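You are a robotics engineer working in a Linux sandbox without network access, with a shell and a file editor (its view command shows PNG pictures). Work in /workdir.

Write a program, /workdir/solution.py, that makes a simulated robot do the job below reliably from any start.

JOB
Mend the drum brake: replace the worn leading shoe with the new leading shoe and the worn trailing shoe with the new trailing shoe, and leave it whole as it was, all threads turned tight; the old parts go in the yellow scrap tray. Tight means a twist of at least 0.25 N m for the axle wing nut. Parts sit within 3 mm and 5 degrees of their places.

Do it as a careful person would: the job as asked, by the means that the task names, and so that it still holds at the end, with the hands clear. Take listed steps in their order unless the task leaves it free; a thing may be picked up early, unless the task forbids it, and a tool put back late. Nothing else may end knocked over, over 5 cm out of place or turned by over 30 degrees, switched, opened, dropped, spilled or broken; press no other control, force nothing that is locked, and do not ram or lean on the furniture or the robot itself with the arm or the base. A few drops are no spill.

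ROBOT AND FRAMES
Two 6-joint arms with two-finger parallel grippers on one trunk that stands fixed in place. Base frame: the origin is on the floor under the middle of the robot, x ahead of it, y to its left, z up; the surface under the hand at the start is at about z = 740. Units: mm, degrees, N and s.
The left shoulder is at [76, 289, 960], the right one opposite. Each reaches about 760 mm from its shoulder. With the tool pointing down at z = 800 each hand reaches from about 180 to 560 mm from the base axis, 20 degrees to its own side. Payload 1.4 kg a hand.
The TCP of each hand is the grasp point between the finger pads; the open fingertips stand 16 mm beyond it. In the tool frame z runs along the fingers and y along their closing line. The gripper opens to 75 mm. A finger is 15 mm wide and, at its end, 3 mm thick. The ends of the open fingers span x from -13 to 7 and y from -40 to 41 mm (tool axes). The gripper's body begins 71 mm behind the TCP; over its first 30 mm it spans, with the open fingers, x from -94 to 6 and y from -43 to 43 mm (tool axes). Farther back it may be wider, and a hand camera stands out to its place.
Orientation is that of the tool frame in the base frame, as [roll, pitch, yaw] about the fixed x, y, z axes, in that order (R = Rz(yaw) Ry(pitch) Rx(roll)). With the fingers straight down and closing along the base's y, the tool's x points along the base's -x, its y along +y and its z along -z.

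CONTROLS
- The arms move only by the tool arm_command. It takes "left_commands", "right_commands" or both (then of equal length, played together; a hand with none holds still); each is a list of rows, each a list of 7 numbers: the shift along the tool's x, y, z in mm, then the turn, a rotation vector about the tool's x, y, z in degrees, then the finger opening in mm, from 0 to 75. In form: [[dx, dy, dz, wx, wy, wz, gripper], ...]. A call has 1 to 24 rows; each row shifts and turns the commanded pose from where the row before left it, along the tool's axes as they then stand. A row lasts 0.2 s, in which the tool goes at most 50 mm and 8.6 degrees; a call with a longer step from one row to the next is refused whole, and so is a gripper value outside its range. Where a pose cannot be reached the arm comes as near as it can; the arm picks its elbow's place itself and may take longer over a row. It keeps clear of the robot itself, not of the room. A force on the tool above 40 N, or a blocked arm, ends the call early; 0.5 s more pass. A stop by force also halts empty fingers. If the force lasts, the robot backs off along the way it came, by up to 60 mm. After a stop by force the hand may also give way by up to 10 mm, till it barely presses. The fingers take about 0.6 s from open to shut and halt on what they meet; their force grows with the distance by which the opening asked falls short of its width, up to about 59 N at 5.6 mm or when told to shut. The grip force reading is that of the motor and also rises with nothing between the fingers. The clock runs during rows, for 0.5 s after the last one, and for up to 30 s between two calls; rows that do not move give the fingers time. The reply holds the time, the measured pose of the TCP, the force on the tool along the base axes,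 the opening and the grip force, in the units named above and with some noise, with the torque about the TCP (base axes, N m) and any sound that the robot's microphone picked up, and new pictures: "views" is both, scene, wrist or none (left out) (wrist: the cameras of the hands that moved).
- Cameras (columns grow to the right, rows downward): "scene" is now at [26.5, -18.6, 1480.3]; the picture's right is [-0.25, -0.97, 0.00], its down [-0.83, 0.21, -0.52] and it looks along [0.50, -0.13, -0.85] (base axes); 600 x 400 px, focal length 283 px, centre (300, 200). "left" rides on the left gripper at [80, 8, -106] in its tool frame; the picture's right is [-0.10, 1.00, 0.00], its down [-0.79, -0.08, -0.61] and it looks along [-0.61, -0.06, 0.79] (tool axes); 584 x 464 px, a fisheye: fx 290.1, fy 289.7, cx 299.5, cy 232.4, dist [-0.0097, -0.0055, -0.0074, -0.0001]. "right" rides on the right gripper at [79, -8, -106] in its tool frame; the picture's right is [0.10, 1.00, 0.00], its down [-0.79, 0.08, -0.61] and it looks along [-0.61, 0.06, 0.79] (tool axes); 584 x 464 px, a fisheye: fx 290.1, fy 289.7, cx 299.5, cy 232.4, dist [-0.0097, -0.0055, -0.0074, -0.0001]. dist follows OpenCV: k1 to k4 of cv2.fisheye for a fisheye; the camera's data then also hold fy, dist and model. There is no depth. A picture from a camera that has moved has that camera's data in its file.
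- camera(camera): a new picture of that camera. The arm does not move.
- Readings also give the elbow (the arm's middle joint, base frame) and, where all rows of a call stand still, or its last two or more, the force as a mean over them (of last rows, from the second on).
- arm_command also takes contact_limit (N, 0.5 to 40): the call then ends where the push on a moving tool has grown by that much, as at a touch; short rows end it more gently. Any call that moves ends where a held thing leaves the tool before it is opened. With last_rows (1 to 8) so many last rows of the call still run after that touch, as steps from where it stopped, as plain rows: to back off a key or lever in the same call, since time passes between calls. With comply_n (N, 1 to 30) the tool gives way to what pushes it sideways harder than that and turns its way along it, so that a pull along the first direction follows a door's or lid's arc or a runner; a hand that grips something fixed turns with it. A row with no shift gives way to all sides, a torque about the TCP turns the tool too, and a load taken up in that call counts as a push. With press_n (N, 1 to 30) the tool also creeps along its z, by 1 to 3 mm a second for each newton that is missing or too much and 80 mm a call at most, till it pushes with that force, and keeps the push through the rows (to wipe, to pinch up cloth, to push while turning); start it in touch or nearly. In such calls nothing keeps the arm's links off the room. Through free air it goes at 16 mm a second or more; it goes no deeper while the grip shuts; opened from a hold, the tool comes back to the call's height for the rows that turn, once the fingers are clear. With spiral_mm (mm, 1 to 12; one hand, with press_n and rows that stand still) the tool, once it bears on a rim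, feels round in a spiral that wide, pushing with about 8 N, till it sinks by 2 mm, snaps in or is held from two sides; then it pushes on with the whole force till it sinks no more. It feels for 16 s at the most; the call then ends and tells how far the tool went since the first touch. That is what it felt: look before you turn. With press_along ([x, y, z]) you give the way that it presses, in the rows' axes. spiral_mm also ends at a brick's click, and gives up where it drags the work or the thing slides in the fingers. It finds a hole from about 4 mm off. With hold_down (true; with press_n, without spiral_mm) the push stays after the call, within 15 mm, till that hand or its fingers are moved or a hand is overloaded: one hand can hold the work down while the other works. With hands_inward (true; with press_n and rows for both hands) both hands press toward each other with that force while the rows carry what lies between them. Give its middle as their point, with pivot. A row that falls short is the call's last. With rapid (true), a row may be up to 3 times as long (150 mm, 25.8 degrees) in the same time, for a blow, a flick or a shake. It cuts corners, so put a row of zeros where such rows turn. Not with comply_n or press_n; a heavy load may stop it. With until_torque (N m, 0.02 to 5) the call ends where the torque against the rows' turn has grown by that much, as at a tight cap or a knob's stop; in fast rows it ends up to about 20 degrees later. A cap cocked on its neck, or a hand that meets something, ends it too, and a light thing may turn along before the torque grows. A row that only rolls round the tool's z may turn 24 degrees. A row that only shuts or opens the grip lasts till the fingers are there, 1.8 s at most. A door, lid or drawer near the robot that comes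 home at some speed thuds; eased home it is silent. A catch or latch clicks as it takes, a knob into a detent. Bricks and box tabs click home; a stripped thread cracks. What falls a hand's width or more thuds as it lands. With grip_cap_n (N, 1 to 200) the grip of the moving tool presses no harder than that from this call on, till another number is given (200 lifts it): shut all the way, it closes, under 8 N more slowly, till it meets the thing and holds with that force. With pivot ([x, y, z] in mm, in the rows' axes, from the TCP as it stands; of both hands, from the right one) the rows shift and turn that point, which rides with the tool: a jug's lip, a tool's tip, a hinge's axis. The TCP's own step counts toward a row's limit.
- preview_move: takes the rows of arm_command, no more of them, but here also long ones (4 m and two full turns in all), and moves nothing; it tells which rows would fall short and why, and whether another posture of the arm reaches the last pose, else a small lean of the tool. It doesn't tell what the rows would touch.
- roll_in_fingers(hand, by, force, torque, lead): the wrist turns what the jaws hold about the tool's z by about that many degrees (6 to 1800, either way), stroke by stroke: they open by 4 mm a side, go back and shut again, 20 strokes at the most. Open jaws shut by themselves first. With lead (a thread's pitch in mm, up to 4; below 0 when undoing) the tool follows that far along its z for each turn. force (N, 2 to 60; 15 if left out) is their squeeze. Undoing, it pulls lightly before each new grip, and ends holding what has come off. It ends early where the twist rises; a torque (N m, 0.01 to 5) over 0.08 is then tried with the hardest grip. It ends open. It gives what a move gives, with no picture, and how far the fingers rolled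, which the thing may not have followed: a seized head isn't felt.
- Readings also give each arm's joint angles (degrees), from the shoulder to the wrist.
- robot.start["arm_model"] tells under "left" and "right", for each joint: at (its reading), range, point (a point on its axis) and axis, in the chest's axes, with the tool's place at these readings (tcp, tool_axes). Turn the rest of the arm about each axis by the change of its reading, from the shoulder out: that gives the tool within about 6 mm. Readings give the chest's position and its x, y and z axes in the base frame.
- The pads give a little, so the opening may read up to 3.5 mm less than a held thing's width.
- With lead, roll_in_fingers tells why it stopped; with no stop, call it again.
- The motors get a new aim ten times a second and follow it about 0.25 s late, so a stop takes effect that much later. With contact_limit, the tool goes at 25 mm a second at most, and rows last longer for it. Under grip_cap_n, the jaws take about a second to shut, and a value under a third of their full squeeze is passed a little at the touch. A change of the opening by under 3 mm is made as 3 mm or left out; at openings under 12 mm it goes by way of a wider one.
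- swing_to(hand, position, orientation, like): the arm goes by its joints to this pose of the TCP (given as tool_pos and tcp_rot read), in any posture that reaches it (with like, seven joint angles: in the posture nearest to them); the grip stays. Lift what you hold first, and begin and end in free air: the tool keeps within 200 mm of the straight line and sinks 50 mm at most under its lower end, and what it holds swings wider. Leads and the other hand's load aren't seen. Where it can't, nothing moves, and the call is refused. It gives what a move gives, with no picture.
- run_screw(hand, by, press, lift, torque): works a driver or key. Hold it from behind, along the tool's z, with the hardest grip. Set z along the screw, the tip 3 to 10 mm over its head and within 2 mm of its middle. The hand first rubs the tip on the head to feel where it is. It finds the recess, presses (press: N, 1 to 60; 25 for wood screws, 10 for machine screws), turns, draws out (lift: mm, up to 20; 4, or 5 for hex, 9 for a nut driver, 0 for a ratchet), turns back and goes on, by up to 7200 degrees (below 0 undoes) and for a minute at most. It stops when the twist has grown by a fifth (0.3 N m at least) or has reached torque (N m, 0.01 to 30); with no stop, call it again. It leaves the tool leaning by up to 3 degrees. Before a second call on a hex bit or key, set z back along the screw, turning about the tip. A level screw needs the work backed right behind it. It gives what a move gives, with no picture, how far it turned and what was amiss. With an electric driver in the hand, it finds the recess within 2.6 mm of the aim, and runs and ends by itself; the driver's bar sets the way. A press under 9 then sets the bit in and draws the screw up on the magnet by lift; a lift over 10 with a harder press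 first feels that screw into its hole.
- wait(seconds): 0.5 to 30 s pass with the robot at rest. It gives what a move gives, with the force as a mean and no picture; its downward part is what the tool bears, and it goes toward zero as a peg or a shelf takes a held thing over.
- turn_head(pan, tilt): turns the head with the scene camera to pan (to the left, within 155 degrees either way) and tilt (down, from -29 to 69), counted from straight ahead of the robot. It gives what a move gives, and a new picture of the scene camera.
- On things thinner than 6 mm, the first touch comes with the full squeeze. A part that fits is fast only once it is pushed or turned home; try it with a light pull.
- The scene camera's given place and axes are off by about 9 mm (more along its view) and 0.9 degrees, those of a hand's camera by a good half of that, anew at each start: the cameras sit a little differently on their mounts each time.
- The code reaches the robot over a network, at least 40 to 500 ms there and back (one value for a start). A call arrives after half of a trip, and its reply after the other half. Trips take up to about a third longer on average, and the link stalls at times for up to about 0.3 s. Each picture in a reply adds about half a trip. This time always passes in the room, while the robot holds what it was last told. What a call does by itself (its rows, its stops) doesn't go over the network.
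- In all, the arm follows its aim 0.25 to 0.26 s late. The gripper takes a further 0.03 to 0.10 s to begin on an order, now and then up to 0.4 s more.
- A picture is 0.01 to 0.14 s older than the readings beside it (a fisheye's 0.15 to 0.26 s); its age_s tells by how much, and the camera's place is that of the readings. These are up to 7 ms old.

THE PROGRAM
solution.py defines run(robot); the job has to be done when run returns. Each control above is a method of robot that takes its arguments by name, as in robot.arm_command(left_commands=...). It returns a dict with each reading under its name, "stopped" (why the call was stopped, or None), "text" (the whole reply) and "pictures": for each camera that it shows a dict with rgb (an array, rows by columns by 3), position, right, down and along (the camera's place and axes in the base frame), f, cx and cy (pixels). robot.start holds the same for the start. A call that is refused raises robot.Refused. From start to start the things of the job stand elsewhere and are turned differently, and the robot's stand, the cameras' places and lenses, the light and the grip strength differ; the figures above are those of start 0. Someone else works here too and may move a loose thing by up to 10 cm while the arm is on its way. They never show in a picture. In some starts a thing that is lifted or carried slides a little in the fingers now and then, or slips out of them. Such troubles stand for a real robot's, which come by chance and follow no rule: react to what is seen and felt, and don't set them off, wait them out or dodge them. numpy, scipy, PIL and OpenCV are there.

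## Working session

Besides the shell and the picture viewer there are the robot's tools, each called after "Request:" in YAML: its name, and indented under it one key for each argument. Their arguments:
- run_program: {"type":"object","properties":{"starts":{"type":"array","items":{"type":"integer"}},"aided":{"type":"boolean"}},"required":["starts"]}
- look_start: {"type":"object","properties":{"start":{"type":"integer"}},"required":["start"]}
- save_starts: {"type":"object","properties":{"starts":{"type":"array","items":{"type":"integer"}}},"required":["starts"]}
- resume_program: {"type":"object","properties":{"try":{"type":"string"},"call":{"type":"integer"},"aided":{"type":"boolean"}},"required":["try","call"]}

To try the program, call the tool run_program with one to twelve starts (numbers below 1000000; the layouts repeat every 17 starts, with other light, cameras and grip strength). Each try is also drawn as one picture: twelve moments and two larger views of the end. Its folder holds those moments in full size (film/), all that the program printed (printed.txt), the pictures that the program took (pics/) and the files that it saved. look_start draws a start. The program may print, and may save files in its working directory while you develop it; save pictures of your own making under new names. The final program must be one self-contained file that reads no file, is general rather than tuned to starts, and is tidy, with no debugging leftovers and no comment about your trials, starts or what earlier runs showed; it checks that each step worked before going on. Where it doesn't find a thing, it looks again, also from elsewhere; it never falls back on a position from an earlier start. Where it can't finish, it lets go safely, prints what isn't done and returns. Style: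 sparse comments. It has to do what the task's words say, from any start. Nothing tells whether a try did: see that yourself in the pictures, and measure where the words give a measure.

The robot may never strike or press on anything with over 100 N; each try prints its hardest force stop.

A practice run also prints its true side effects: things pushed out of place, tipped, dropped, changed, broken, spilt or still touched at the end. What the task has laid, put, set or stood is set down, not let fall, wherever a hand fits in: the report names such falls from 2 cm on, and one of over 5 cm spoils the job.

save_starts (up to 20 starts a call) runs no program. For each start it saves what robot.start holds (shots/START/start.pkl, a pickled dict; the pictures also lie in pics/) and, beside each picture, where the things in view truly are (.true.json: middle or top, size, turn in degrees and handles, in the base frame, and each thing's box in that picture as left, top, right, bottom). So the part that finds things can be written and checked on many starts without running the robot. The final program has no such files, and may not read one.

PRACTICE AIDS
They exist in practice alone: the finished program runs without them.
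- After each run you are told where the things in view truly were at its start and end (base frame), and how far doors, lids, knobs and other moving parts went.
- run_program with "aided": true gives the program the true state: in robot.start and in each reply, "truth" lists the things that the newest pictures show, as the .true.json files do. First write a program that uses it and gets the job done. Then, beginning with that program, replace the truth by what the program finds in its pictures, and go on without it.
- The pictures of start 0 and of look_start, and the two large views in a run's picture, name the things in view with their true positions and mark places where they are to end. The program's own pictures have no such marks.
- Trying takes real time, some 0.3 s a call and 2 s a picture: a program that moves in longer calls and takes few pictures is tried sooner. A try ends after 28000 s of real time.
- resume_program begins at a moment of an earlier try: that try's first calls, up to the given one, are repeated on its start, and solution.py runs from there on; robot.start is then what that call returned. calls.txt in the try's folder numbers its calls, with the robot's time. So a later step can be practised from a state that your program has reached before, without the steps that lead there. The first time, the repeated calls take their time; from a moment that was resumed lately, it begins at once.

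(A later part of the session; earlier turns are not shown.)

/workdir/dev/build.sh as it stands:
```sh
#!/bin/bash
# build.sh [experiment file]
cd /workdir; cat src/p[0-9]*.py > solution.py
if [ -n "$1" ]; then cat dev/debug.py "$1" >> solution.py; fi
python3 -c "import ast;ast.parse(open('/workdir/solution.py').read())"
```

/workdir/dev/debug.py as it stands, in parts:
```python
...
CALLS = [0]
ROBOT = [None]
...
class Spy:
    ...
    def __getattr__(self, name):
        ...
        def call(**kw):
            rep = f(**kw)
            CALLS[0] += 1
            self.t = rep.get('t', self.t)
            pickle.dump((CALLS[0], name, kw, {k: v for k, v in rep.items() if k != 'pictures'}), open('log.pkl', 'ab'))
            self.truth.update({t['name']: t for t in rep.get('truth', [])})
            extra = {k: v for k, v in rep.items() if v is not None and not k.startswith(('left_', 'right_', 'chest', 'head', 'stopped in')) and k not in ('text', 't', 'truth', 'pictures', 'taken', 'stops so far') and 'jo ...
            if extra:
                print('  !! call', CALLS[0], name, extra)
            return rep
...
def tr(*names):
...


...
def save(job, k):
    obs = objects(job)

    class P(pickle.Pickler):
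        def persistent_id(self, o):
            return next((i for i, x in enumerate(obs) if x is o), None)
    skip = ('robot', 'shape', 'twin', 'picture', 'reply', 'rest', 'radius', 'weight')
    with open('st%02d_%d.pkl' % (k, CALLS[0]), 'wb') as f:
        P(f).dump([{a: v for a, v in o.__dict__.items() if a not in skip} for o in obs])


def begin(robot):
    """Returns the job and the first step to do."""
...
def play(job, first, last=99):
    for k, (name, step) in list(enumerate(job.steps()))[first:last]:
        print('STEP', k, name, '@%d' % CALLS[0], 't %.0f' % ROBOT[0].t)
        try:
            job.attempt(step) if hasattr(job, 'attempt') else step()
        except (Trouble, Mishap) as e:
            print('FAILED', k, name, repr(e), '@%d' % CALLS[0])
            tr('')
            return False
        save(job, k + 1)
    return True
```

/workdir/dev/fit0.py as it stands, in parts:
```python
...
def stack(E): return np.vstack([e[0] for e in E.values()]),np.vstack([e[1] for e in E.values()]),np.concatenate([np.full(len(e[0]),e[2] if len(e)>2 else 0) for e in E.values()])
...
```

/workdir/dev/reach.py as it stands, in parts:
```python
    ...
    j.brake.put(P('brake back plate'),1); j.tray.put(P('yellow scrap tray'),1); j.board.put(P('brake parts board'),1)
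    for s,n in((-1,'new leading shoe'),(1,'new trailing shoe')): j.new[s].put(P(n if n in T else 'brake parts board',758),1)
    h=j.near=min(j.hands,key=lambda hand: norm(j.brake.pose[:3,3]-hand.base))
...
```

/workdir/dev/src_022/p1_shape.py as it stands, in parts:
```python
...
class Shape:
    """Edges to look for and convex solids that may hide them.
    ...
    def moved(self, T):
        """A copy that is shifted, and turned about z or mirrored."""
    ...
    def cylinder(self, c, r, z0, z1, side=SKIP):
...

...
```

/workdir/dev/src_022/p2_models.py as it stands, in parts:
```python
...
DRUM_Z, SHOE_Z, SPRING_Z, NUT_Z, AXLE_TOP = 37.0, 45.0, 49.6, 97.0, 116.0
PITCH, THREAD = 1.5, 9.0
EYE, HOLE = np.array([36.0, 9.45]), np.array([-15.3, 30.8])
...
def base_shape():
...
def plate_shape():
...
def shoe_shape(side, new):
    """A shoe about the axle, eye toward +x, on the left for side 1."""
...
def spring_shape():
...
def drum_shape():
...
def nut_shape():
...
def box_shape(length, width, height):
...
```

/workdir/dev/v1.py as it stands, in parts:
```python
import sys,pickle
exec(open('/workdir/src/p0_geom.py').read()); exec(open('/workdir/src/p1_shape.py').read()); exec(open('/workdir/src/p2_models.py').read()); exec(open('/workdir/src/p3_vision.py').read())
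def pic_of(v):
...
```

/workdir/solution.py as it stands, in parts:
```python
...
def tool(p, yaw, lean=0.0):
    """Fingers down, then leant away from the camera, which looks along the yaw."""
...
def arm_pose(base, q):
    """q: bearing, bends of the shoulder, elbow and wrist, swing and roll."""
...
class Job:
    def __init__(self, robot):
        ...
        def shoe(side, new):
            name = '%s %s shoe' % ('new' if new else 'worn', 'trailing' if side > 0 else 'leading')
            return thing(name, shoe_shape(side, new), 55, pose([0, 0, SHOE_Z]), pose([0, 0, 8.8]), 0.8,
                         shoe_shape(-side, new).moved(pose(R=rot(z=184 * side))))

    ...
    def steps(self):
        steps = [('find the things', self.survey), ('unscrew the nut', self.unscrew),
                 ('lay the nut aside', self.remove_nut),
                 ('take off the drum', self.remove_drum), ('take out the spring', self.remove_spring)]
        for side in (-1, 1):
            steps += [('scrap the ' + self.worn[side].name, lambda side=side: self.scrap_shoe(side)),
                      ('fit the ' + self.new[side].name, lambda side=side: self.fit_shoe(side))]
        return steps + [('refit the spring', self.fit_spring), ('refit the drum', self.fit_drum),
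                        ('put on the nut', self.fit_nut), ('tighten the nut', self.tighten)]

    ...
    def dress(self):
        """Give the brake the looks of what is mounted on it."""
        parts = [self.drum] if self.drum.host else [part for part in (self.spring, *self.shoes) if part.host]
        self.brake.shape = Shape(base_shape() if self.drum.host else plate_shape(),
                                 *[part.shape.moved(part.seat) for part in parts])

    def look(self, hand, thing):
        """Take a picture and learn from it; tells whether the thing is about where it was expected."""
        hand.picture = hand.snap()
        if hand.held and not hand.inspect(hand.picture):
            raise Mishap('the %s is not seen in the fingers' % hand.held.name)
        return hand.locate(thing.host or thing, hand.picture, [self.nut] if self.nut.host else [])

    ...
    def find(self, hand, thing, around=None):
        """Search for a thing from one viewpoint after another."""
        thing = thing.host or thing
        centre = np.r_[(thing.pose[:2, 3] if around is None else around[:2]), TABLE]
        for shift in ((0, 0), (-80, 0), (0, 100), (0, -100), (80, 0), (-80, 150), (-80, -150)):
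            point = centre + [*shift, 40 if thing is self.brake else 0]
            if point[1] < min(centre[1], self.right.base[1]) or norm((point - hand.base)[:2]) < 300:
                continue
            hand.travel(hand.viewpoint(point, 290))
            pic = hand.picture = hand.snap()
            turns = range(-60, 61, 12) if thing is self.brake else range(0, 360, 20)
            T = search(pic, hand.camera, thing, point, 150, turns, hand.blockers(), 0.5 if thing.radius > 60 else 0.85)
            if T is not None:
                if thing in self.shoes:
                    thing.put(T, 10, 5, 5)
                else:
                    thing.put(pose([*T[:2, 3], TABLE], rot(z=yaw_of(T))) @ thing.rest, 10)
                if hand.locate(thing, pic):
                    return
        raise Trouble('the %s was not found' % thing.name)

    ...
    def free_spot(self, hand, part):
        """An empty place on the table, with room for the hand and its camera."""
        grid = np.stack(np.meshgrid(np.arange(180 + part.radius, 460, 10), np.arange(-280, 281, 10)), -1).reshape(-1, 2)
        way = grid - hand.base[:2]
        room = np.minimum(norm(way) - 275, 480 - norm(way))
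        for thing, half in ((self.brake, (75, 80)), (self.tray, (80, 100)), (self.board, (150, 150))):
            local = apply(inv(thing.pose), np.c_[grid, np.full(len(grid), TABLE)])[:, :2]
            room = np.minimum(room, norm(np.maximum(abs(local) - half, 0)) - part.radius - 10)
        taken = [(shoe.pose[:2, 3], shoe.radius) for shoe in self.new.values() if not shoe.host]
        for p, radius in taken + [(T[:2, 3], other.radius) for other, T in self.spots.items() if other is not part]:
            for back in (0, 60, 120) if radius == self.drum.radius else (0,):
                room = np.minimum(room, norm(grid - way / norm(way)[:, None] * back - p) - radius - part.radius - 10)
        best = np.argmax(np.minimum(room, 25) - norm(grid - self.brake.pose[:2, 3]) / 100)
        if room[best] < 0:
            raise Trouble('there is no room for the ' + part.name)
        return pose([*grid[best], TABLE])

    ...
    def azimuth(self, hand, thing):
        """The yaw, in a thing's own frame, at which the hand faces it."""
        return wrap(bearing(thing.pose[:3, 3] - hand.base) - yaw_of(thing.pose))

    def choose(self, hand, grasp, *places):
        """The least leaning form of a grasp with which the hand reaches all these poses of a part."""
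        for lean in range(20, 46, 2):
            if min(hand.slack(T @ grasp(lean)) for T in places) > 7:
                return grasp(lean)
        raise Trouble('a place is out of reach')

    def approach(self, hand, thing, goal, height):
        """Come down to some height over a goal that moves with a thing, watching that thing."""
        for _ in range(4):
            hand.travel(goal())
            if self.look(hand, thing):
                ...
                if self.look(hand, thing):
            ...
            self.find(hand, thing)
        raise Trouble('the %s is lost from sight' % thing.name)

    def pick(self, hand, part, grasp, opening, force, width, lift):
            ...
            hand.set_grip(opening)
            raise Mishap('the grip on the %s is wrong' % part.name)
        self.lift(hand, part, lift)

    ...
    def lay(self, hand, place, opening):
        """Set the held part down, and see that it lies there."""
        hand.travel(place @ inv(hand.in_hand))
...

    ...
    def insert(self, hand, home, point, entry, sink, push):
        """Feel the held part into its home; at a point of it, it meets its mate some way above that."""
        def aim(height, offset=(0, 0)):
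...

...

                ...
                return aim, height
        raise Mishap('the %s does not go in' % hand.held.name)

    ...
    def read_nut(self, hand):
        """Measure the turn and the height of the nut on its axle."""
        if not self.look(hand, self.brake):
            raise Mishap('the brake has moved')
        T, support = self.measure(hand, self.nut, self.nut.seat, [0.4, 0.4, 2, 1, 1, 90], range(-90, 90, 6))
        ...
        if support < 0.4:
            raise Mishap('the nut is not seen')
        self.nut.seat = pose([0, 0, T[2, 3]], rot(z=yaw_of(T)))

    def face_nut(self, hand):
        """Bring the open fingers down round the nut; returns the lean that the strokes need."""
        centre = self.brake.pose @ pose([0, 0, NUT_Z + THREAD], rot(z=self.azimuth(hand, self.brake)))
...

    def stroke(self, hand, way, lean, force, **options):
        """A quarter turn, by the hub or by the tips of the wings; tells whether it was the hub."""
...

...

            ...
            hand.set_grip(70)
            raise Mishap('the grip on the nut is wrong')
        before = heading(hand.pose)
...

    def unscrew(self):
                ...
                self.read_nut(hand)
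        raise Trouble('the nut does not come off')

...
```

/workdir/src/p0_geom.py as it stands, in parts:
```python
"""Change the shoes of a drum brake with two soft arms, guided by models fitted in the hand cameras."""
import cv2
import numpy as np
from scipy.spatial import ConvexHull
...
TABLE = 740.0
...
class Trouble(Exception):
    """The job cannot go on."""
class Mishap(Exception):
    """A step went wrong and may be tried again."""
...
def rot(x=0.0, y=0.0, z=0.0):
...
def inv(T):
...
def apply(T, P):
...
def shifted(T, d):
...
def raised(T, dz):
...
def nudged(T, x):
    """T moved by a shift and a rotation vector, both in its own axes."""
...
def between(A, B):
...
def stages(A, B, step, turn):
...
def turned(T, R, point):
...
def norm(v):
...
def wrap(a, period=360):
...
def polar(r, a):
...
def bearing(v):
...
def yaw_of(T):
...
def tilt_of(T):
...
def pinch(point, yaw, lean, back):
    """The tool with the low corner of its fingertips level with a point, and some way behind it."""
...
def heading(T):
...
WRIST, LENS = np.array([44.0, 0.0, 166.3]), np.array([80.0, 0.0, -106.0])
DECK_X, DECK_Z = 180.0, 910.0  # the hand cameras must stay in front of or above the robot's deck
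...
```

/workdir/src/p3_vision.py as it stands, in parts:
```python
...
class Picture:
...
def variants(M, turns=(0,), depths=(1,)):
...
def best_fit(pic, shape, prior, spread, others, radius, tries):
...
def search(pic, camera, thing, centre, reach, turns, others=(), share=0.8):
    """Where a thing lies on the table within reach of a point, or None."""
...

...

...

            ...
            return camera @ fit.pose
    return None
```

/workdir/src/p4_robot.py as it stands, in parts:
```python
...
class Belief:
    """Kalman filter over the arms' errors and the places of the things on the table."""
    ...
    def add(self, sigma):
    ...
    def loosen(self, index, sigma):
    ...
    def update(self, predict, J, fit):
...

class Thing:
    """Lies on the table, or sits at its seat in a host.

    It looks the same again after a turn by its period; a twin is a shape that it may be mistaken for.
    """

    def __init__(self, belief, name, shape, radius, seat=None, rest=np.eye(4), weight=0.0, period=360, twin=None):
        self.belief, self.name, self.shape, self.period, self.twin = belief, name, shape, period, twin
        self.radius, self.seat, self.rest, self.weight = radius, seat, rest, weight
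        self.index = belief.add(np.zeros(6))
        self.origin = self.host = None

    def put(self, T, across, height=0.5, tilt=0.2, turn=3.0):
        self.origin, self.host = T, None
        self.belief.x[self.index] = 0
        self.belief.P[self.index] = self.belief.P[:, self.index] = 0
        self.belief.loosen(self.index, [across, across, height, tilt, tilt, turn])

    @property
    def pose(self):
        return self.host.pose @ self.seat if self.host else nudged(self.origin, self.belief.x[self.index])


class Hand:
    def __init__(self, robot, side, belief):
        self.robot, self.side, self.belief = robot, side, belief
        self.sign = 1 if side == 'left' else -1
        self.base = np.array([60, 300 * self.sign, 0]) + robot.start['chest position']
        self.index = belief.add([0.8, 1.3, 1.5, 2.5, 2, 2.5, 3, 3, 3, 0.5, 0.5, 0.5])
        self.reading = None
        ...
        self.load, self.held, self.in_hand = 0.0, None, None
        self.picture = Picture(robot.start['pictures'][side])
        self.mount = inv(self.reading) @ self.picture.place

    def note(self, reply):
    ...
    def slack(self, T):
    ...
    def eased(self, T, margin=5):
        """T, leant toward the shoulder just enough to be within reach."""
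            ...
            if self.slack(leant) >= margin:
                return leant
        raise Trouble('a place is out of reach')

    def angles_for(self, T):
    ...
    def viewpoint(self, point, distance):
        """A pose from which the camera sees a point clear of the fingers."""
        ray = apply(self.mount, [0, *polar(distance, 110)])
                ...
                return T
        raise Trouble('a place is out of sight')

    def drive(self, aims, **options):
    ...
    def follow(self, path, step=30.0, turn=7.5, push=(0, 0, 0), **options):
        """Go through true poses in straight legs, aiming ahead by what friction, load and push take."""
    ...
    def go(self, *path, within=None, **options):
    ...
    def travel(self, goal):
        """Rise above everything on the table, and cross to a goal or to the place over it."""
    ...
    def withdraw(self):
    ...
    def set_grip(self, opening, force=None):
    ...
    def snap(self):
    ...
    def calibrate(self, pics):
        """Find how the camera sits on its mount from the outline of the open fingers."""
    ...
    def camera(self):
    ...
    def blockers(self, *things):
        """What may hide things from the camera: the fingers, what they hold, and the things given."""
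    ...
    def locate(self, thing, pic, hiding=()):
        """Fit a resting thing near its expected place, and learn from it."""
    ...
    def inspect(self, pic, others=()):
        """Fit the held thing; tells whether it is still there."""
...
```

```bash
cd /workdir; python3 - <<'E'
def sub(f,a,b):
    s=open(f).read(); assert s.count(a)==1,(f,a); open(f,'w').write(s.replace(a,b))
f='src/p4_robot.py'
sub(f,'''                return leant
        raise Trouble('a place is out of reach')
''','''                return leant
        return T
''')
s=open(f).read()
a=s.index('class Thing:'); b=s.index('class Hand:')
s=s[:a]+'''class Thing:
    """Lies on the table, or sits in a host, where it belongs within some play of its home.

    It looks the same again after a turn by its period; a twin is a shape that it may be mistaken for.
    """

    def __init__(self, belief, name, shape, radius, height=0.0, play=(), rest=np.eye(4), weight=0.0, period=360, twin=None):
        self.belief, self.name, self.shape, self.period, self.twin = belief, name, shape, period, twin
        self.radius, self.play, self.rest, self.weight = radius, play, rest, weight
        self.home = self.seat = pose([0, 0, height])
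        self.index = belief.add(np.zeros(6))
        self.origin = self.host = None

    def put(self, T, across, height=0.5, tilt=0.2, turn=3.0):
        self.origin, self.host = T, None
        self.belief.x[self.index] = 0
        self.belief.P[self.index] = self.belief.P[:, self.index] = 0
        self.belief.loosen(self.index, [across, across, height, tilt, tilt, turn])

    @property
    def pose(self):
        return self.host.pose @ self.seat if self.host else nudged(self.origin, self.belief.x[self.index])

    @property
    def seated(self):
        return bool(self.host) and all(norm(off) < play for off, play in zip(np.split(between(self.home, self.seat), [2, 3, 5]), self.play))


'''+s[b:]
open(f,'w').write(s)
E
cat > src/p5_task.py <<'E'
# ---------------------------------------------------------------- the job

TIGHT = 0.45  # N m


class Job:
    def __init__(self, robot):
        self.robot, self.belief = robot, Belief()
        self.left, self.right = self.hands = [Hand(robot, side, self.belief) for side in ('left', 'right')]
        self.near = self.active = self.left

        def thing(*args, **options):
            return Thing(self.belief, *args, **options)

        def shoe(side, new):
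            name = '%s %s shoe' % ('new' if new else 'worn', 'trailing' if side > 0 else 'leading')
            return thing(name, shoe_shape(side, new), 55, SHOE_Z, (1.3, 1.5, 2.5, 1.3), pose([0, 0, 8.8]), 0.8,
                         twin=shoe_shape(-side, new).moved(pose(R=rot(z=184 * side))))

        self.brake = thing('brake', None, 105)
        self.tray = thing('tray', box_shape(155, 195, 35), 125, period=180)
        self.board = thing('board', box_shape(300, 300, 9), 210, period=90)
        self.nut = thing('nut', nut_shape(), 28, NUT_Z, weight=0.4, period=180)
        self.drum = thing('drum', drum_shape(), 64, DRUM_Z, (2, 1.8, 2.5, 180), weight=4.7, period=20)
        self.spring = thing('spring', spring_shape(), 38, SPRING_Z, (1.8, 1.8, 4.5, 4), pose([0, 0, 6.6], rot(y=13)))
        self.worn, self.new = ({side: shoe(side, new) for side in (-1, 1)} for new in (False, True))
        self.shoes = [*self.worn.values(), *self.new.values()]
        self.spots = {}
        for part in (self.nut, self.drum, self.spring, *self.worn.values()):
            part.host = self.brake
        self.dress()

    def steps(self):
        steps = [('find the things', self.survey), ('take off the nut', self.remove_nut),
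                 ('take off the drum', self.remove_drum), ('take out the spring', self.remove_spring)]
        for side in (-1, 1):
            steps += [('scrap the ' + self.worn[side].name, partial(self.scrap_shoe, side)),
                      ('fit the ' + self.new[side].name, partial(self.fit_shoe, side))]
        return steps + [('refit the spring', self.fit_spring), ('refit the drum', self.fit_drum),
                        ('put on the nut', self.fit_nut), ('tighten the nut', self.tighten),
                        ('take the hands away', self.clear)]

    def attempt(self, step):
        why = None
        for _ in range(6):
            try:
                if why:
                    self.recover(self.active)
                return step()
            except Mishap as mishap:
                why = mishap
                note('MISHAP', why)
        raise Trouble(why)

    def recover(self, hand):
        """Free the hand unless it still holds its part, and look for a part that it has lost."""
        part = hand.held
        if part and hand.inspect(hand.snap()) and hand.width > 2:
            return
        if part:
            part.put(hand.pose @ hand.in_hand, 30)
        hand.held, hand.load = None, 0.0
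        hand.set_grip(hand.opening)
        if part and norm((part.pose - self.brake.pose)[:2, 3]) < 60:
            hand.travel(hand.viewpoint(apply(self.brake.pose, part.home[:3, 3]), 220))
            self.settle(hand, part)
        elif part:
            self.find(hand, part)

    def let_go(self):
        """Set down whatever is still held, and take the hands away."""
        hand = self.active
        with suppress(Trouble, Mishap, self.robot.Refused):
            if hand.held:
                self.park(hand)
        with suppress(Mishap, self.robot.Refused):
            hand.held, hand.load = None, 0.0
            hand.set_grip(hand.opening)
            self.clear()

    def clear(self):
        for hand in self.hands:
            if hand.pose[2, 3] < 975 or hand.sign * hand.pose[1, 3] < 250:
                hand.withdraw()

    # ------------------------------------------------------------ looking

    def dress(self):
        """Give the brake the looks of what is mounted on it."""
        parts = [self.drum] if self.drum.host else [part for part in (self.spring, *self.shoes) if part.host]
        self.brake.shape = Shape(base_shape() if self.drum.host else plate_shape(),
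                                 *[part.shape.moved(part.seat) for part in parts])

    def axle(self, hand):
        shape = Shape()
        shape.cylinder((0, 0), 4, 50, AXLE_TOP)
        return [(shape, inv(hand.camera) @ self.brake.pose)]

    def check_hold(self, hand):
        hand.picture = hand.snap()
        if hand.held and not hand.inspect(hand.picture, self.axle(hand)):
            raise Mishap('the %s is not seen in the fingers' % hand.held.name)

    def look(self, hand, thing):
        """Take a picture and learn from it; tells whether the thing is about where it was expected."""
        self.check_hold(hand)
        return hand.locate(thing.host or thing, hand.picture, [self.nut] if self.nut.host else [])

    def measure(self, hand, part, sigma, turns=(0,)):
        """A part's pose in the brake, from the last picture, or None."""
        M = inv(hand.camera) @ self.brake.pose
        prior, others = M @ part.seat, hand.blockers() + self.axle(hand)
        fit = best_fit(hand.picture, part.shape, prior, np.diag(np.square(sigma)), others, 8, variants(prior, turns))
        return inv(M) @ fit.pose if fit.support > 0.5 else None

    def settle(self, hand, part):
        """See how a part has come to rest in the brake, or else where it has gone."""
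        part.host, part.seat = self.brake, part.home
        self.dress()
        self.look(hand, self.brake)
        turns = range(-90, 90, 6) if part is self.nut else range(-12, 13, 3)
        seat = self.measure(hand, part, [2, 2, 4, 5, 5, max(turns)], turns)
        note('seat', seat)
        if seat is None:
            part.put(part.pose, 30)
            self.dress()
            self.find(hand, part)
        else:
            part.seat = seat
            self.dress()

    def find(self, hand, thing, around=None):
        """Search for a thing from one viewpoint after another."""
        thing = thing.host or thing
        expected = thing.pose if around is None else around
        centre = np.r_[expected[:2, 3], TABLE]
        half, step = (60, 12) if thing is self.brake else (thing.period / 2, 20)
        turns = yaw_of(expected) + np.arange(step / 2 - half, half, step)
        for shift in ((0, 0), (-80, 0), (0, 100), (0, -100), (80, 0), (-80, 150), (-80, -150)):
            point = centre + [*shift, 40 if thing is self.brake else 0]
            view = hand.viewpoint(point, 290)
            if view is None or point[1] < min(centre[1], self.right.base[1]):
                continue
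            hand.travel(view)
            pic = hand.picture = hand.snap()
            T = search(pic, hand.camera, thing, point, 150, turns, hand.blockers(), 0.5 if thing.radius > 60 else 0.85)
            if T is not None:
                if thing in self.shoes:
                    thing.put(T, 10, 5, 5)
                else:
                    thing.put(pose([*T[:2, 3], TABLE], rot(z=yaw_of(T))) @ thing.rest, 10)
                if hand.locate(thing, pic):
                    return
        raise Trouble('the %s was not found' % thing.name)

    def survey(self):
        self.clear()
        missing = [(self.brake, range(-75, 76, 15)), (self.tray, range(-90, 90, 10)), (self.board, range(-40, 50, 10))]
        for pan, tilt in ((0, 60), (20, 55), (-20, 55)):
            pic = Picture(self.robot.turn_head(pan=pan, tilt=tilt)['pictures']['scene'])
            for thing, turns in missing:
                T = search(pic, pic.place, thing, np.array([480, 0]), 480, turns)
                if T is not None:
                    thing.put(pose([*T[:2, 3], TABLE], rot(z=yaw_of(T))), 10, turn=2)
            missing = [(thing, turns) for thing, turns in missing if thing.origin is None]
            if not missing:
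                break
        else:
            raise Trouble('the %s was not found' % missing[0][0].name)
        self.near = min(self.hands, key=lambda hand: norm(self.brake.pose[:3, 3] - hand.base))
        for hand, thing in ((self.right, self.tray), (self.left, self.board)):
            pictures = [self.use(hand).picture]
            for target in (self.brake, thing):
                hand.travel(hand.viewpoint(apply(target.pose, [0, 0, 40]) - [60 * (target is self.board), 0, 0], 300))
                pictures.append(hand.snap())
                hand.calibrate(pictures)
                if not hand.locate(target, pictures[-1]) and target is not self.board:
                    self.find(hand, target)
        for shoe in self.new.values():
            self.find(self.left, shoe, shifted(self.board.pose, [-90, -30, 0]))
        for part in (self.drum, self.spring, self.nut):
            self.spots[part] = self.free_spot(self.near, part)

    def free_spot(self, hand, part):
        """An empty place on the table, with room for the hand and its camera."""
        grid = np.stack(np.meshgrid(np.arange(DECK_X + 30 + part.radius, 460, 10), np.arange(-280, 281, 10)), -1).reshape(-1, 2)
        reach = norm(grid - hand.base[:2])
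        way = (grid - hand.base[:2]) / reach[:, None]
        room = np.min([reach - 250, 490 - reach, grid[:, 0] - 135 * way[:, 0] - DECK_X], 0)
        for thing, half in ((self.brake, (75, 80)), (self.tray, (80, 100)), (self.board, (150, 150))):
            local = apply(inv(thing.pose), np.c_[grid, np.full(len(grid), TABLE)])[:, :2]
            room = np.minimum(room, norm(np.maximum(abs(local) - half, 0)) - part.radius - 10)
        lying = [(other, other.pose) for other in (*self.shoes, *self.spots) if not other.host]
        for other, T in lying + list(self.spots.items()):
            for back in (0, 60, 120) if other is self.drum else (0,):
                if other is not part:
                    room = np.minimum(room, norm(grid - way * back - T[:2, 3]) - other.radius - part.radius - 10)
        best = np.argmax(np.minimum(room, 25) - norm(grid - self.brake.pose[:2, 3]) / 100)
        if room[best] < 0:
            raise Trouble('there is no room for the ' + part.name)
        return pose([*grid[best], TABLE])

    # ------------------------------------------------------------ handling

    def use(self, hand):
        if hand is not self.active:
            self.clear()
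        self.active = hand
        return hand

    def azimuth(self, hand, thing):
        """The yaw, in a thing's own frame, at which the hand faces it."""
        return wrap(bearing(thing.pose[:3, 3] - hand.base) - yaw_of(thing.pose))

    def choose(self, hand, grasp, *places):
        """The least leaning form of a grasp with which the hand reaches all these poses of a part."""
        for lean in range(20, 46, 2):
            if min(hand.slack(T @ grasp(lean)) for T in places) > 7:
                return grasp(lean)
        raise Trouble('a place is out of reach')

    def approach(self, hand, thing, goal, height):
        """Come down to some height over a goal that moves with a thing, watching that thing."""
        for _ in range(4):
            if hand.slack(goal()) < 0:
                raise Mishap('the %s is out of reach' % thing.name)
            hand.travel(goal())
            if self.look(hand, thing):
                hand.go(*[hand.eased(T) for T in stages(hand.pose, raised(goal(), height), 20, 7.5)], within=2)
                if self.look(hand, thing):
                    return
            self.find(hand, thing)
        raise Trouble('the %s is lost from sight' % thing.name)

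    def pick(self, hand, part, grasp, opening, width, lift, force=200):
        if hand.held is part:
            return
        hand.grip = hand.opening = opening
        self.approach(hand, part, lambda: part.pose @ grasp, 22)
        goal = part.pose @ grasp
        hand.go(raised(goal, 9), within=1, step=4)
        hand.go(goal, step=1.5)
        if abs(hand.set_grip(0, force) - width) > 2.5:
            raise Mishap('the grip on the %s is wrong' % part.name)
        self.lift(hand, part, lift)

    def lift(self, hand, part, height):
        hand.held, hand.in_hand, hand.load = part, inv(hand.pose) @ part.pose, part.weight
        part.put(part.pose, 10)
        self.dress()
        hand.go(raised(hand.pose, height), step=2 + height / 30)
        self.check_hold(hand)

    def release(self, hand, opening):
        hand.held, hand.load = None, 0.0
        hand.go(hand.pose)
        hand.set_grip(opening)
        hand.go(hand.eased(raised(hand.pose, 25)), step=4)

    def lay(self, hand, place):
        """Set the held part down, and see that it lies there."""
        part = hand.held
        hand.go(raised(place @ inv(hand.in_hand), 20), step=20, within=3)
        self.check_hold(hand)
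        hand.go(raised(place @ inv(hand.in_hand), -4), step=2)
        if (hand.pose @ hand.in_hand - place)[2, 3] > 8:
            raise Mishap('the %s does not come down' % part.name)
        part.put(place, 4, 2, 2, 4)
        self.release(hand, hand.opening)
        if not self.look(hand, part):
            self.find(hand, part)

    def park(self, hand):
        part = hand.held
        spot = self.spots[part] if part in self.spots else self.free_spot(hand, part)
        place = spot @ pose(R=rot(z=bearing(spot[:3, 3] - hand.base) - heading(inv(hand.in_hand)))) @ part.rest
        hand.travel(place @ inv(hand.in_hand))
        self.lay(hand, place)

    def insert(self, hand, grasp, home, point, entry, sink, push):
        """Feel the held part into its home; at a point of it, it meets its mate some way above that."""
        def aim(height, offset=(0, 0)):
            return self.brake.pose @ shifted(home, [*offset, height]) @ inv(hand.in_hand)

        def height():
            return apply(inv(self.brake.pose @ home) @ hand.pose @ hand.in_hand, point)[2] - point[2]

        name, down = hand.held.name, (0, 0, -push)
        self.approach(hand, self.brake, lambda: aim(0), entry + 14)
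        slide = between(grasp @ pose([0, 0, 12]), inv(hand.in_hand) @ pose([0, 0, 12]))
        note('slide', slide)
        if norm(slide[:3]) > 6 or norm(slide[3:]) > 12:
            self.park(hand)
            raise Mishap('the %s has slid in the fingers' % name)
        for _ in range(3):
            hand.go(aim(entry + 4), within=1, step=3)
            self.look(hand, self.brake)
            hand.go(aim(entry + 2.5), within=0.8, step=3)
            hand.go(aim(entry - 1), step=0.7)
            hand.go(aim(entry - 1), push=down)
            note('touch', height() - entry)
            for spread, turn in ((0.2, 52), (0.35, -52)):
                if height() > entry - sink:
                    hand.go(*[aim(entry - 1, polar(spread * k, turn * k)) for k in range(1, 21)], aim(entry - 1), push=down)
                    note('spiral', height() - entry)
            if height() < entry - sink:
                hand.go(aim(0), step=2.5)
                hand.load = 0.0
                hand.go(aim(0), push=down)
                note('home', height())
                return
        raise Mishap('the %s does not go in' % name)

    def leave(self, hand, opening):
        """Let go of the held part in the brake, and see that it is seated."""
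        part = hand.held
        self.release(hand, opening)
        self.settle(hand, part)
        if not (part.host if part is self.nut else part.seated):
            raise Mishap('the %s is not seated' % part.name)

    # ------------------------------------------------------------ the nut

    def nut_grasp(self, yaw, lean):
        return pinch([0, 0, 3], yaw, lean, 4.6)

    def read_nut(self, hand):
        """Measure the turn and the height of the nut on its axle."""
        if not self.look(hand, self.brake):
            raise Mishap('the brake has moved')
        T = self.measure(hand, self.nut, [0.4, 0.4, 2, 1, 1, 90], range(-90, 90, 6))
        if T is None:
            raise Mishap('the nut is not seen')
        self.nut.seat = pose([0, 0, T[2, 3]], rot(z=yaw_of(T)))

    def face_nut(self, hand):
        """Bring the open fingers down round the nut; returns the lean that the strokes need."""
        centre = self.brake.pose @ pose([0, 0, NUT_Z + THREAD], rot(z=self.azimuth(hand, self.brake)))
        grasp = self.choose(hand, partial(self.nut_grasp, 0), *[centre @ pose(R=rot(z=a)) for a in (-50, 50)])
        hand.grip = hand.opening = 70
        self.approach(hand, self.brake, lambda: pose(self.nut.pose[:3, 3], centre[:3, :3]) @ grasp, 25)
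        self.read_nut(hand)
        return 180 - tilt_of(grasp)

    def arc(self, hand, lean, end):
        """Poses of the hand round the nut, from its present heading to another."""
        yaws = np.linspace(heading(hand.pose), end, 2 + int(abs(heading(hand.pose) - end) / 14))[1:]
        return [hand.eased(pose(self.nut.pose[:3, 3]) @ self.nut_grasp(yaw, lean), 3) for yaw in yaws]

    def grip_nut(self, hand, lean, least):
        """Take the nut by its hub or by the tips of its wings, at the first heading from the least on."""
        wing = yaw_of(self.nut.pose)
        start = least + (wing - least) % 90
        by_hub = abs(wrap(start - wing, 180)) < 45
        hand.go(*self.arc(hand, lean, start), turn=16, within=2.5, rapid=True)
        if abs(hand.set_grip(0, 200) - (17.7 if by_hub else 46.5)) > 3:
            raise Mishap('the grip on the nut is wrong')
        return by_hub

    def turn_nut(self, hand, lean, end, **options):
        before = heading(hand.pose)
        stopped = hand.follow(self.arc(hand, lean, end), **options)
        turn = heading(hand.pose) - before
        self.nut.seat = self.nut.seat @ pose([0, 0, turn * PITCH / 360], rot(z=turn))
        note('turn', round(before), round(turn), hand.width, hand.twist, stopped, self.nut.seat[2, 3])
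        return stopped

    def unscrew(self, hand):
        lean, middle = self.face_nut(hand), bearing(self.brake.pose[:3, 3] - hand.base)
        for count in range(45):
            by_hub = self.grip_nut(hand, lean, middle - 55)
            self.turn_nut(hand, lean, middle + 46)
            if by_hub and self.nut.seat[2, 3] > NUT_Z + THREAD - 0.7:
                low = hand.pose
                hand.go(hand.eased(raised(low, 12), 2), step=2)
                rise = (hand.pose - low)[2, 3]
                note('pull', rise)
                if rise > 4:
                    self.nut.seat, hand.opening = raised(self.nut.seat, rise), 45
                    return self.lift(hand, self.nut, 12)
                hand.go(low, step=3)
            hand.set_grip(70)
            if count < 2 or count % 3 == 1:
                self.read_nut(hand)
        raise Trouble('the nut does not come off')

    def remove_nut(self):
        hand = self.use(self.near)
        if self.nut.host:
            self.unscrew(hand)
        if hand.held:
            self.park(hand)

    def fit_nut(self):
        hand, nut = self.use(self.near), self.nut
        if nut.host:
            return
        yaw = 180 * (abs(heading(inv(hand.in_hand)) if hand.held else self.azimuth(hand, nut)) > 90)
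        nut.home = pose([0, 0, NUT_Z + THREAD], rot(z=self.azimuth(hand, self.brake) + 30 - yaw))
        grasp = self.choose(hand, partial(self.nut_grasp, yaw), self.brake.pose @ raised(nut.home, 25))
        self.pick(hand, nut, grasp, 45, 17.7, 20)
        self.insert(hand, grasp, nut.home, [0, 0, 0], AXLE_TOP - NUT_Z - THREAD, 3.5, 2.5)
        self.leave(hand, 70)

    def tighten(self):
        """The hub slips under load until the edges of the fingers meet the wings; that takes a longer stroke."""
        hand, idle = self.use(self.near), []
        lean, middle = self.face_nut(hand), bearing(self.brake.pose[:3, 3] - hand.base)
        for count in range(45):
            self.grip_nut(hand, lean, middle - 20)
            width, end = hand.width, min(middle - 46, heading(hand.pose) - 50)
            if self.turn_nut(hand, lean, end, turn=5, until_torque=0.2):
                while heading(hand.pose) > middle - 70 and hand.width > width - 2:
                    self.turn_nut(hand, lean, heading(hand.pose) - 4 - 5 * max(hand.twist, 0), turn=2)
                    if hand.twist - np.median(idle or [0.1]) > TIGHT and hand.width > width - 2:
                        hand.set_grip(70)
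                        self.read_nut(hand)
                        if self.nut.seat[2, 3] > NUT_Z + 2:
                            raise Trouble('the nut is stuck above its seat')
                        return
            else:
                idle.append(hand.twist)
            hand.set_grip(70)
            if count % 3 == 2 or self.nut.seat[2, 3] < NUT_Z + 1.2 or not idle:
                self.read_nut(hand)
        raise Trouble('the nut does not come tight')

    # ------------------------------------------------------------ the drum

    def pick_drum(self, hand):
        yaw = self.azimuth(hand, self.brake)
        grasp = self.choose(hand, lambda lean: pinch([0, 0, 43], yaw, lean, 4.6), self.brake.pose @ raised(self.drum.home, 85))
        self.pick(hand, self.drum, grasp, 75, 53.5, 85 if self.drum.host else 20)
        return grasp

    def remove_drum(self):
        hand = self.use(self.near)
        self.pick_drum(hand)
        self.park(hand)

    def fit_drum(self):
        hand = self.use(self.near)
        if not self.drum.seated:
            self.insert(hand, self.pick_drum(hand), self.drum.home, [0, 0, 11], 68, 4, 3)
            self.leave(hand, 75)

    # ------------------------------------------------------------ the spring

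    def remove_spring(self):
        hand = self.use(self.near)
        grasp = self.choose(hand, lambda lean: pinch([0, 0, -4.2], 0, lean, 1), raised(self.spring.pose, 25))
        self.pick(hand, self.spring, grasp, 56, 45, 22, 30)
        self.park(hand)

    def fit_spring(self):
        hand, spring = self.use(self.near), self.spring
        if spring.seated:
            return
        if spring.host:
            self.remove_spring()
        grasp = self.choose(hand, lambda lean: pinch([HOLE[0], 0, -3.7], 0, lean, 4), self.brake.pose @ raised(spring.home, 25))
        self.pick(hand, spring, grasp, 75, 63.8, 20, 30)
        self.insert(hand, grasp, spring.home, [HOLE[0], 0, 0], 8.2, 2.2, 1.5)
        self.leave(hand, 69)

    # ------------------------------------------------------------ the shoes

    def pick_shoe(self, hand, shoe, side):
        yaw = 0.7 * self.azimuth(hand, self.brake)
        grasp = self.choose(hand, lambda lean: pinch([*polar(47.9, yaw + 90 * side), 1.5], yaw, lean, 5.5),
                            self.brake.pose @ raised(shoe.home, 28))
        self.pick(hand, shoe, grasp, 21, 7.3, 28)
        return grasp

    def scrap_shoe(self, side):
        hand, shoe = self.use(self.right), self.worn[side]

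        def scrapped():
            return not shoe.host and not hand.held and (abs(apply(inv(self.tray.pose) @ shoe.pose, [0, 30 * side, 0])[:2]) < (50, 70)).all()

        def place():
            flip = 180 * (abs(self.azimuth(hand, self.tray)) > 110)
            return self.tray.pose @ pose([0, 0, 4], rot(z=flip)) @ pose([0, 14 * side, 0]) @ shoe.rest

        if not scrapped():
            self.pick_shoe(hand, shoe, side)
            self.approach(hand, self.tray, lambda: place() @ inv(hand.in_hand), 70)
            self.lay(hand, place())
        if not scrapped():
            raise Mishap('the %s is not in the tray' % shoe.name)

    def fit_shoe(self, side):
        hand, shoe, eye = self.use(self.left), self.new[side], np.r_[EYE * [1, side], 0]
        if not shoe.seated:
            self.insert(hand, self.pick_shoe(hand, shoe, side), turned(shoe.home, rot(z=-2 * side), eye), eye, 19, 3.5, 2.5)
            hand.go(self.brake.pose @ turned(shoe.home, rot(z=1.5 * side), eye) @ inv(hand.in_hand), turn=0.6)
            self.leave(hand, 21)


def run(robot):
    job = Job(robot)
    steps = job.steps()
    for i, (_, step) in enumerate(steps):
        try:
            job.attempt(step)
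        except (Trouble, robot.Refused) as why:
            job.let_go()
            print('Stopped: %s. Not done: %s.' % (why, '; '.join(name for name, _ in steps[i:])))
            return
    print('Both shoes are changed, and the nut is tight.')
E
python3 - <<'E'
def sub(f,a,b):
    s=open(f).read(); assert s.count(a)==1,(f,a); open(f,'w').write(s.replace(a,b))
sub('/workdir/src/p0_geom.py','import cv2\n','from contextlib import suppress\nfrom functools import partial\n\nimport cv2\n')
sub('/workdir/src/p4_robot.py','''        """A pose from which the camera sees a point clear of the fingers."""''','''        """A pose from which the camera sees a point clear of the fingers, or None."""''')
sub('/workdir/src/p4_robot.py','''        raise Trouble('a place is out of sight')
''','''        return None
''')
E
```

```text
(no output)
```

```bash
cd /workdir; python3 - <<'E'
def sub(f,a,b):
    s=open(f).read(); assert s.count(a)==1,(f,a); open(f,'w').write(s.replace(a,b))
f='src/p4_robot.py'
sub(f,'''        """A pose from which the camera sees a point clear of the fingers, or None."""
        ray = apply(self.mount, [0, *polar(distance, 110)])
        for lean in range(6, 40, 2):
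            T = tool(point, bearing(point - self.base), lean) @ pose(-ray)
            if self.slack(T) > 5:
                return T
        return None
''','''        """A pose from which the camera sees a point clear of the fingers."""
        ray = apply(self.mount, [0, *polar(distance, 110)])
        views = [tool(point, bearing(point - self.base), lean) @ pose(-ray) for lean in range(6, 40, 2)]
        return max(views, key=lambda T: min(self.slack(T), 5))
''')
f='src/p5_task.py'
sub(f,"if view is None or point[1] < min(centre[1], self.right.base[1]):","if hand.slack(view) < 0 or norm((point - hand.base)[:2]) < 230 or point[1] < min(centre[1], self.right.base[1]):")
sub(f,"28, NUT_Z, weight=0.4, period=180)","28, NUT_Z + THREAD, weight=0.4, period=180)\n        self.nut.seat = pose([0, 0, NUT_Z])")
sub(f,"if not (part.host if part is self.nut else part.seated):","if not part.seated:")
s=open(f).read()
a=s.index("    def tighten(self):"); b=s.index("    # ------------------------------------------------------------ the drum")
s=s[:a]+'''    def wring(self, hand, lean, limit, twist):
        """Turn on in small steps; tells whether the twist was reached with the grip intact."""
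        width = hand.width
        for _ in range(20):
            if heading(hand.pose) < limit:
                break
            self.turn_nut(hand, lean, heading(hand.pose) - 6, turn=2)
            if hand.width < width - 2:
                break
            if hand.twist > twist:
                return True
        return False

    def tighten(self):
        """Under load the hub slips until the edges of the fingers meet the wings, so no stroke is short."""
        hand, idle = self.use(self.near), [0.1]
        lean, middle = self.face_nut(hand), bearing(self.brake.pose[:3, 3] - hand.base)
        for count in range(45):
            self.grip_nut(hand, lean, middle - 20)
            met = self.turn_nut(hand, lean, min(middle - 46, heading(hand.pose) - 50), turn=5, until_torque=0.2)
            idle.append(hand.twist)
            tight = met and self.wring(hand, lean, middle - 68, np.median(idle) + TIGHT)
            hand.set_grip(70)
            if met or count % 3 == 2 or self.nut.seat[2, 3] < NUT_Z + 1.2:
                self.read_nut(hand)
            if tight and self.nut.seat[2, 3] < NUT_Z + 2:
                return
            if tight:
                raise Trouble('the nut is stuck above its seat')
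        raise Trouble('the nut does not come tight')

'''+s[b:]
open(f,'w').write(s)
sub(f,'''        self.pick_drum(hand)
        self.park(hand)
''','''        if self.drum.host:
            self.pick_drum(hand)
        if hand.held:
            self.park(hand)
''')
sub(f,'''        grasp = self.choose(hand, lambda lean: pinch([0, 0, -4.2], 0, lean, 1), raised(self.spring.pose, 25))
        self.pick(hand, self.spring, grasp, 56, 45, 22, 30)
        self.park(hand)
''','''        if self.spring.host:
            grasp = self.choose(hand, lambda lean: pinch([0, 0, -4.2], 0, lean, 1), raised(self.spring.pose, 25))
            self.pick(hand, self.spring, grasp, 56, 45, 22, 30)
        if hand.held:
            self.park(hand)
''')
f='dev/debug.py'
sub(f,"'rest', 'radius', 'weight')","'rest', 'radius', 'weight', 'play', 'period')")
sub(f,'''            print('FAILED', k, name, repr(e), '@%d' % CALLS[0])
            tr('')
''','''            print('FAILED', k, name, repr(e), '@%d' % CALLS[0])
            job.let_go()
''')
sub(f,'''            self.truth.update({t['name']: t for t in rep.get('truth', [])})
''','''            self.truth.update({t['name']: t for t in rep.get('truth', [])})
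            self.last = rep
''')
E
cat > dev/t1.py <<'E'


def probe(hand):
    for head, lean, z in ((0, 20, 757), (0, 30, 757), (-30, 20, 757), (-65, 20, 757), (-65, 20, 800), (0, 20, 800), (0, 20, 830), (0, 20, 850), (0, 5, 757)):
        y = 200 if head > -50 else -30
        goals = [tool([x, y, z], head * 1.0, lean) for x in range(340, 150, -10)]
        poses = [arm_pose(hand.base, hand.aim)] + goals
        rows = [[*map(float, between(A, B)), 70.0] for A, B in zip(poses, poses[1:])]
        try:
            r = ROBOT[0]._r.preview_move(left_commands=rows)
            print(head, lean, z, 'cam x0 %.0f z %.0f' % tuple(apply(goals[0], LENS)[[0, 2]]), r['text'][:330].replace('\n', ' | '))
        except Exception as e:
            print('refused', e)


def run(robot):
    job, first = begin(robot)
    job.nut.home = pose([0, 0, 106])
    probe(job.left)
    job.near = job.right
    job.attempt(job.tighten)
    tr('nut', 'back plate')
    hand = job.near = job.use(job.left)
    lean, middle = job.face_nut(hand), bearing(job.brake.pose[:3, 3] - hand.base)
    for k in range(2):
        job.grip_nut(hand, lean, middle - 55)
        job.turn_nut(hand, lean, middle + 46)
        hand.set_grip(70)
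        job.read_nut(hand)
        tr('nut', 'back plate')
    job.attempt(job.tighten)
    tr('nut', 'back plate')
E
dev/build.sh dev/t1.py; python3 -m pyflakes solution.py 2>/dev/null | head
```

```text
(no output)
```

Request:
resume_program:
  try: "022_start8"
  call: 689
  aided: true

```text
start 8: the program crashed; ended at 1381 s after 49 calls; force stops 0; side effects: br drum is still touched; picture: runs/025_start8/film.png
truly, at the start (base frame, mm): brake back plate middle [485.0, 77.0, 798.0], turned -90.0 degrees; new leading shoe middle [381.0, 373.0, 755.0], turned -4.0 degrees; new trailing shoe middle [475.0, 328.0, 758.0], turned 90.0 degrees; brake drum middle [485.0, 77.0, 807.0], turned -90.0 degrees; axle wing nut middle [485.0, 77.0, 849.0], turned -90.0 degrees; tray top [435.0, -164.0, 744.0], turned -107.0 degrees; yellow scrap tray middle [435.0, -164.0, 757.0], turned -107.0 degrees; brake parts board middle [545.0, 342.0, 749.0], turned -90.0 degrees
truly, at the end (base frame, mm): brake back plate middle [485.0, 77.0, 798.0], turned -90.0 degrees; brake drum middle [485.0, 77.0, 807.0], turned -90.0 degrees; axle wing nut middle [485.0, 77.0, 849.0], turned -43.0 degrees; worn leading shoe middle [418.0, -202.0, 753.0], turned -107.0 degrees; worn trailing shoe middle [442.0, -127.0, 753.0], turned 73.0 degrees; tray top [435.0, -164.0, 744.0], turned -107.0 degrees; yellow scrap tray middle [435.0, -164.0, 757.0], turned -107.0 degrees; brake parts board middle [545.0, 342.0, 749.0], turned -90.0 degrees; drum brake leaflet middle [825.0, 62.0, 873.0], turned -92.0 degrees
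ow 12, 15, 16, 17, 18, 19 (row 12: the arm would meet the robot's body; short by 4.0 mm and 0.0 degrees; no clear posture reaches the last pose from here; it does with the tool turned by [-21.0, 21.0, -2.0] degrees about the base axes)
    lean 34 @691
   1 r see brake sup 0.90 sh 0.70 d [-2.7  1.   0.6  0.1 -0.7  0.4] at [496.4  62.1  -0.3] [-0.3  0.  -1. ] @694
   2 r see brake sup 0.86 sh 0.76 d [ 0.3  0.3  0.2  0.1 -0.1 -0. ] at [496.4  62.1  -0.3] [-0.3  0.  -1. ] @699
   3 r see brake sup 0.85 sh 0.76 d [ 0.1  0.   0.   0.  -0.  -0. ] at [496.4  62.1  -0.3] [-0.3  0.  -1. ] @701
   4 r meas nut sup 0.79 sh 0.95 d [-0.1 -0.1 -0.4  0.   0.1  1.8] @701
    turn 107 -113 17.8 0.05 False 97.07 @705
   5 r see brake sup 0.83 sh 0.77 d [-0.2 -0.9  0.2  0.2  0.3 -0. ] at [496.3  62.   -0.3] [-0.3  0.  -1. ] @708
   6 r meas nut sup 0.68 sh 0.93 d [ 0.  -0.2  0.1  0.5  0.4  0.1] @708
  !! call 712 arm_command {'stopped': 'stopped in row 8 (right hand): the torque grew by the amount asked; the commanded pose is now the measured one'}
    turn 84 -28 46.9 -0.03 True 97.02 @712
    turn 56 -4 46.9 0.41 False 97.01 @713
    turn 52 -3 46.9 0.34 False 96.99 @714
    turn 49 -3 46.9 0.55 False 96.98 @715
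   7 r see brake sup 0.79 sh 0.85 d [-0.   1.7 -0.2 -0.  -0.3 -0.1] at [496.3  62.   -0.3] [-0.3  0.  -1. ] @718
   8 r meas nut sup 0.71 sh 0.95 d [ 0.2 -0.  -0.2  0.1  0.2  0.4] @718
    truth brake back plate [485.0, 77.0, 798.0] yaw -90.0 tilt 0 [740.0, 856.0]
    truth axle wing nut [485.0, 77.0, 849.0] yaw -43.0 tilt 0 [837.0, 861.0]
    lean 20 @719
   9 l see brake sup 0.97 sh 0.89 d [-1.  -0.1 -0.3  0.3  0.2 -0.3] at [496.4  61.9  -0.3] [-0.3  0.  -1.1] @722
   10 l see brake sup 0.92 sh 0.87 d [ 0.   0.1  0.1  0.1  0.  -0. ] at [496.4  61.9  -0.3] [-0.3  0.  -1. ] @725
   11 l see brake sup 0.93 sh 0.87 d [ 0.  0.  0.  0.  0. -0.] at [496.4  61.9  -0.3] [-0.3  0.  -1. ] @727
   12 l meas nut sup 0.74 sh 0.94 d [ 0.1 -0.1  0.7  0.2 -0.2  1.2] @727
Traceback (most recent call last):
  File "solution.py", line 1528, in run
    job.grip_nut(hand, lean, middle - 55)
    ~~~~~~~~~~~~^^^^^^^^^^^^^^^^^^^^^^^^^
  File "solution.py", line 1182, in grip_nut
    raise Mishap('the grip on the nut is wrong')
<run_path>.Mishap: the grip on the nut is wrong
```

```bash
cd /workdir; cut -c1-400 $(ls -d runs/* | tail -1)/printed.txt | head -120
```

```text
0 20 757 cam x0 229 z 829 left hand would fall short: row 6, 7, 8, 9, 10, 11, 12, 13, 14, 15, 16, 17, 18, 19 (row 6: the arm would meet the robot's body; short by 8.0 mm and 0.0 degrees; no clear posture reaches the last pose from here; it does with the tool turned by [0.0, 30.0, 0.0] degrees about the base axes)
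0 30 757 cam x0 218 z 809 left hand would fall short: row 5, 6, 7, 8, 9, 10, 11, 12, 13, 14, 15, 16, 17, 18, 19 (row 5: the arm would meet the robot's body; short by 10.0 mm and 0.0 degrees; no clear posture reaches the last pose from here)
-30 20 757 cam x0 243 z 829 left hand would fall short: row 8, 9, 10, 11, 12, 13, 14, 15, 16, 17, 18, 19 (row 8: the arm would meet the robot's body; short by 9.0 mm and 0.0 degrees; no clear posture reaches the last pose from here)
-65 20 757 cam x0 293 z 829 left hand would fall short: row 13, 14, 15, 16, 17, 18, 19 (row 13: the arm would meet the robot's body; short by 5.0 mm and 0.0 degrees; no clear posture reaches the last pose from here)
-65 20 800 cam x0 293 z 872 left hand would fall short: row 13, 14, 15, 16, 17, 18, 19 (row 13: the arm would meet the robot's body; short by 5.0 mm and 0.0 degrees; no clear posture reaches the last pose from here)
0 20 800 cam x0 229 z 872 left hand would fall short: row 13, 14, 15, 16, 17, 18, 19 (row 13: the arm would meet the robot's body; short by 7.0 mm and 0.0 degrees; no clear posture reaches the last pose from here)
0 20 830 cam x0 229 z 902 left hand would fall short: row 18, 19 (row 18: the arm would meet the robot's body; short by 5.0 mm and 0.0 degrees; no clear posture reaches the last pose from here)
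0 20 850 cam x0 229 z 922 left hand would fall short: row 19 (row 19: the arm would meet the robot's body; short by 7.0 mm and 0.0 degrees; no clear posture reaches the last pose from here)
0 5 757 cam x0 251 z 856 left hand would fall short: row 12, 15, 16, 17, 18, 19 (row 12: the arm would meet the robot's body; short by 4.0 mm and 0.0 degrees; no clear posture reaches the last pose from here; it does with the tool turned by [-21.0, 21.0, -2.0] degrees about the base axes)
    lean 34 @691
   1 r see brake sup 0.90 sh 0.70 d [-2.7  1.   0.6  0.1 -0.7  0.4] at [496.4  62.1  -0.3] [-0.3  0.  -1. ] @694
   2 r see brake sup 0.86 sh 0.76 d [ 0.3  0.3  0.2  0.1 -0.1 -0. ] at [496.4  62.1  -0.3] [-0.3  0.  -1. ] @699
   3 r see brake sup 0.85 sh 0.76 d [ 0.1  0.   0.   0.  -0.  -0. ] at [496.4  62.1  -0.3] [-0.3  0.  -1. ] @701
   4 r meas nut sup 0.79 sh 0.95 d [-0.1 -0.1 -0.4  0.   0.1  1.8] @701
    turn 107 -113 17.8 0.05 False 97.07 @705
   5 r see brake sup 0.83 sh 0.77 d [-0.2 -0.9  0.2  0.2  0.3 -0. ] at [496.3  62.   -0.3] [-0.3  0.  -1. ] @708
   6 r meas nut sup 0.68 sh 0.93 d [ 0.  -0.2  0.1  0.5  0.4  0.1] @708
  !! call 712 arm_command {'stopped': 'stopped in row 8 (right hand): the torque grew by the amount asked; the commanded pose is now the measured one'}
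    turn 84 -28 46.9 -0.03 True 97.02 @712
    turn 56 -4 46.9 0.41 False 97.01 @713
    turn 52 -3 46.9 0.34 False 96.99 @714
    turn 49 -3 46.9 0.55 False 96.98 @715
   7 r see brake sup 0.79 sh 0.85 d [-0.   1.7 -0.2 -0.  -0.3 -0.1] at [496.3  62.   -0.3] [-0.3  0.  -1. ] @718
   8 r meas nut sup 0.71 sh 0.95 d [ 0.2 -0.  -0.2  0.1  0.2  0.4] @718
    truth brake back plate [485.0, 77.0, 798.0] yaw -90.0 tilt 0 [740.0, 856.0]
    truth axle wing nut [485.0, 77.0, 849.0] yaw -43.0 tilt 0 [837.0, 861.0]
    lean 20 @719
   9 l see brake sup 0.97 sh 0.89 d [-1.  -0.1 -0.3  0.3  0.2 -0.3] at [496.4  61.9  -0.3] [-0.3  0.  -1.1] @722
   10 l see brake sup 0.92 sh 0.87 d [ 0.   0.1  0.1  0.1  0.  -0. ] at [496.4  61.9  -0.3] [-0.3  0.  -1. ] @725
   11 l see brake sup 0.93 sh 0.87 d [ 0.  0.  0.  0.  0. -0.] at [496.4  61.9  -0.3] [-0.3  0.  -1. ] @727
   12 l meas nut sup 0.74 sh 0.94 d [ 0.1 -0.1  0.7  0.2 -0.2  1.2] @727
Traceback (most recent call last):
  File "solution.py", line 1528, in run
    job.grip_nut(hand, lean, middle - 55)
    ~~~~~~~~~~~~^^^^^^^^^^^^^^^^^^^^^^^^^
  File "solution.py", line 1182, in grip_nut
    raise Mishap('the grip on the nut is wrong')
<run_path>.Mishap: the grip on the nut is wrong
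```

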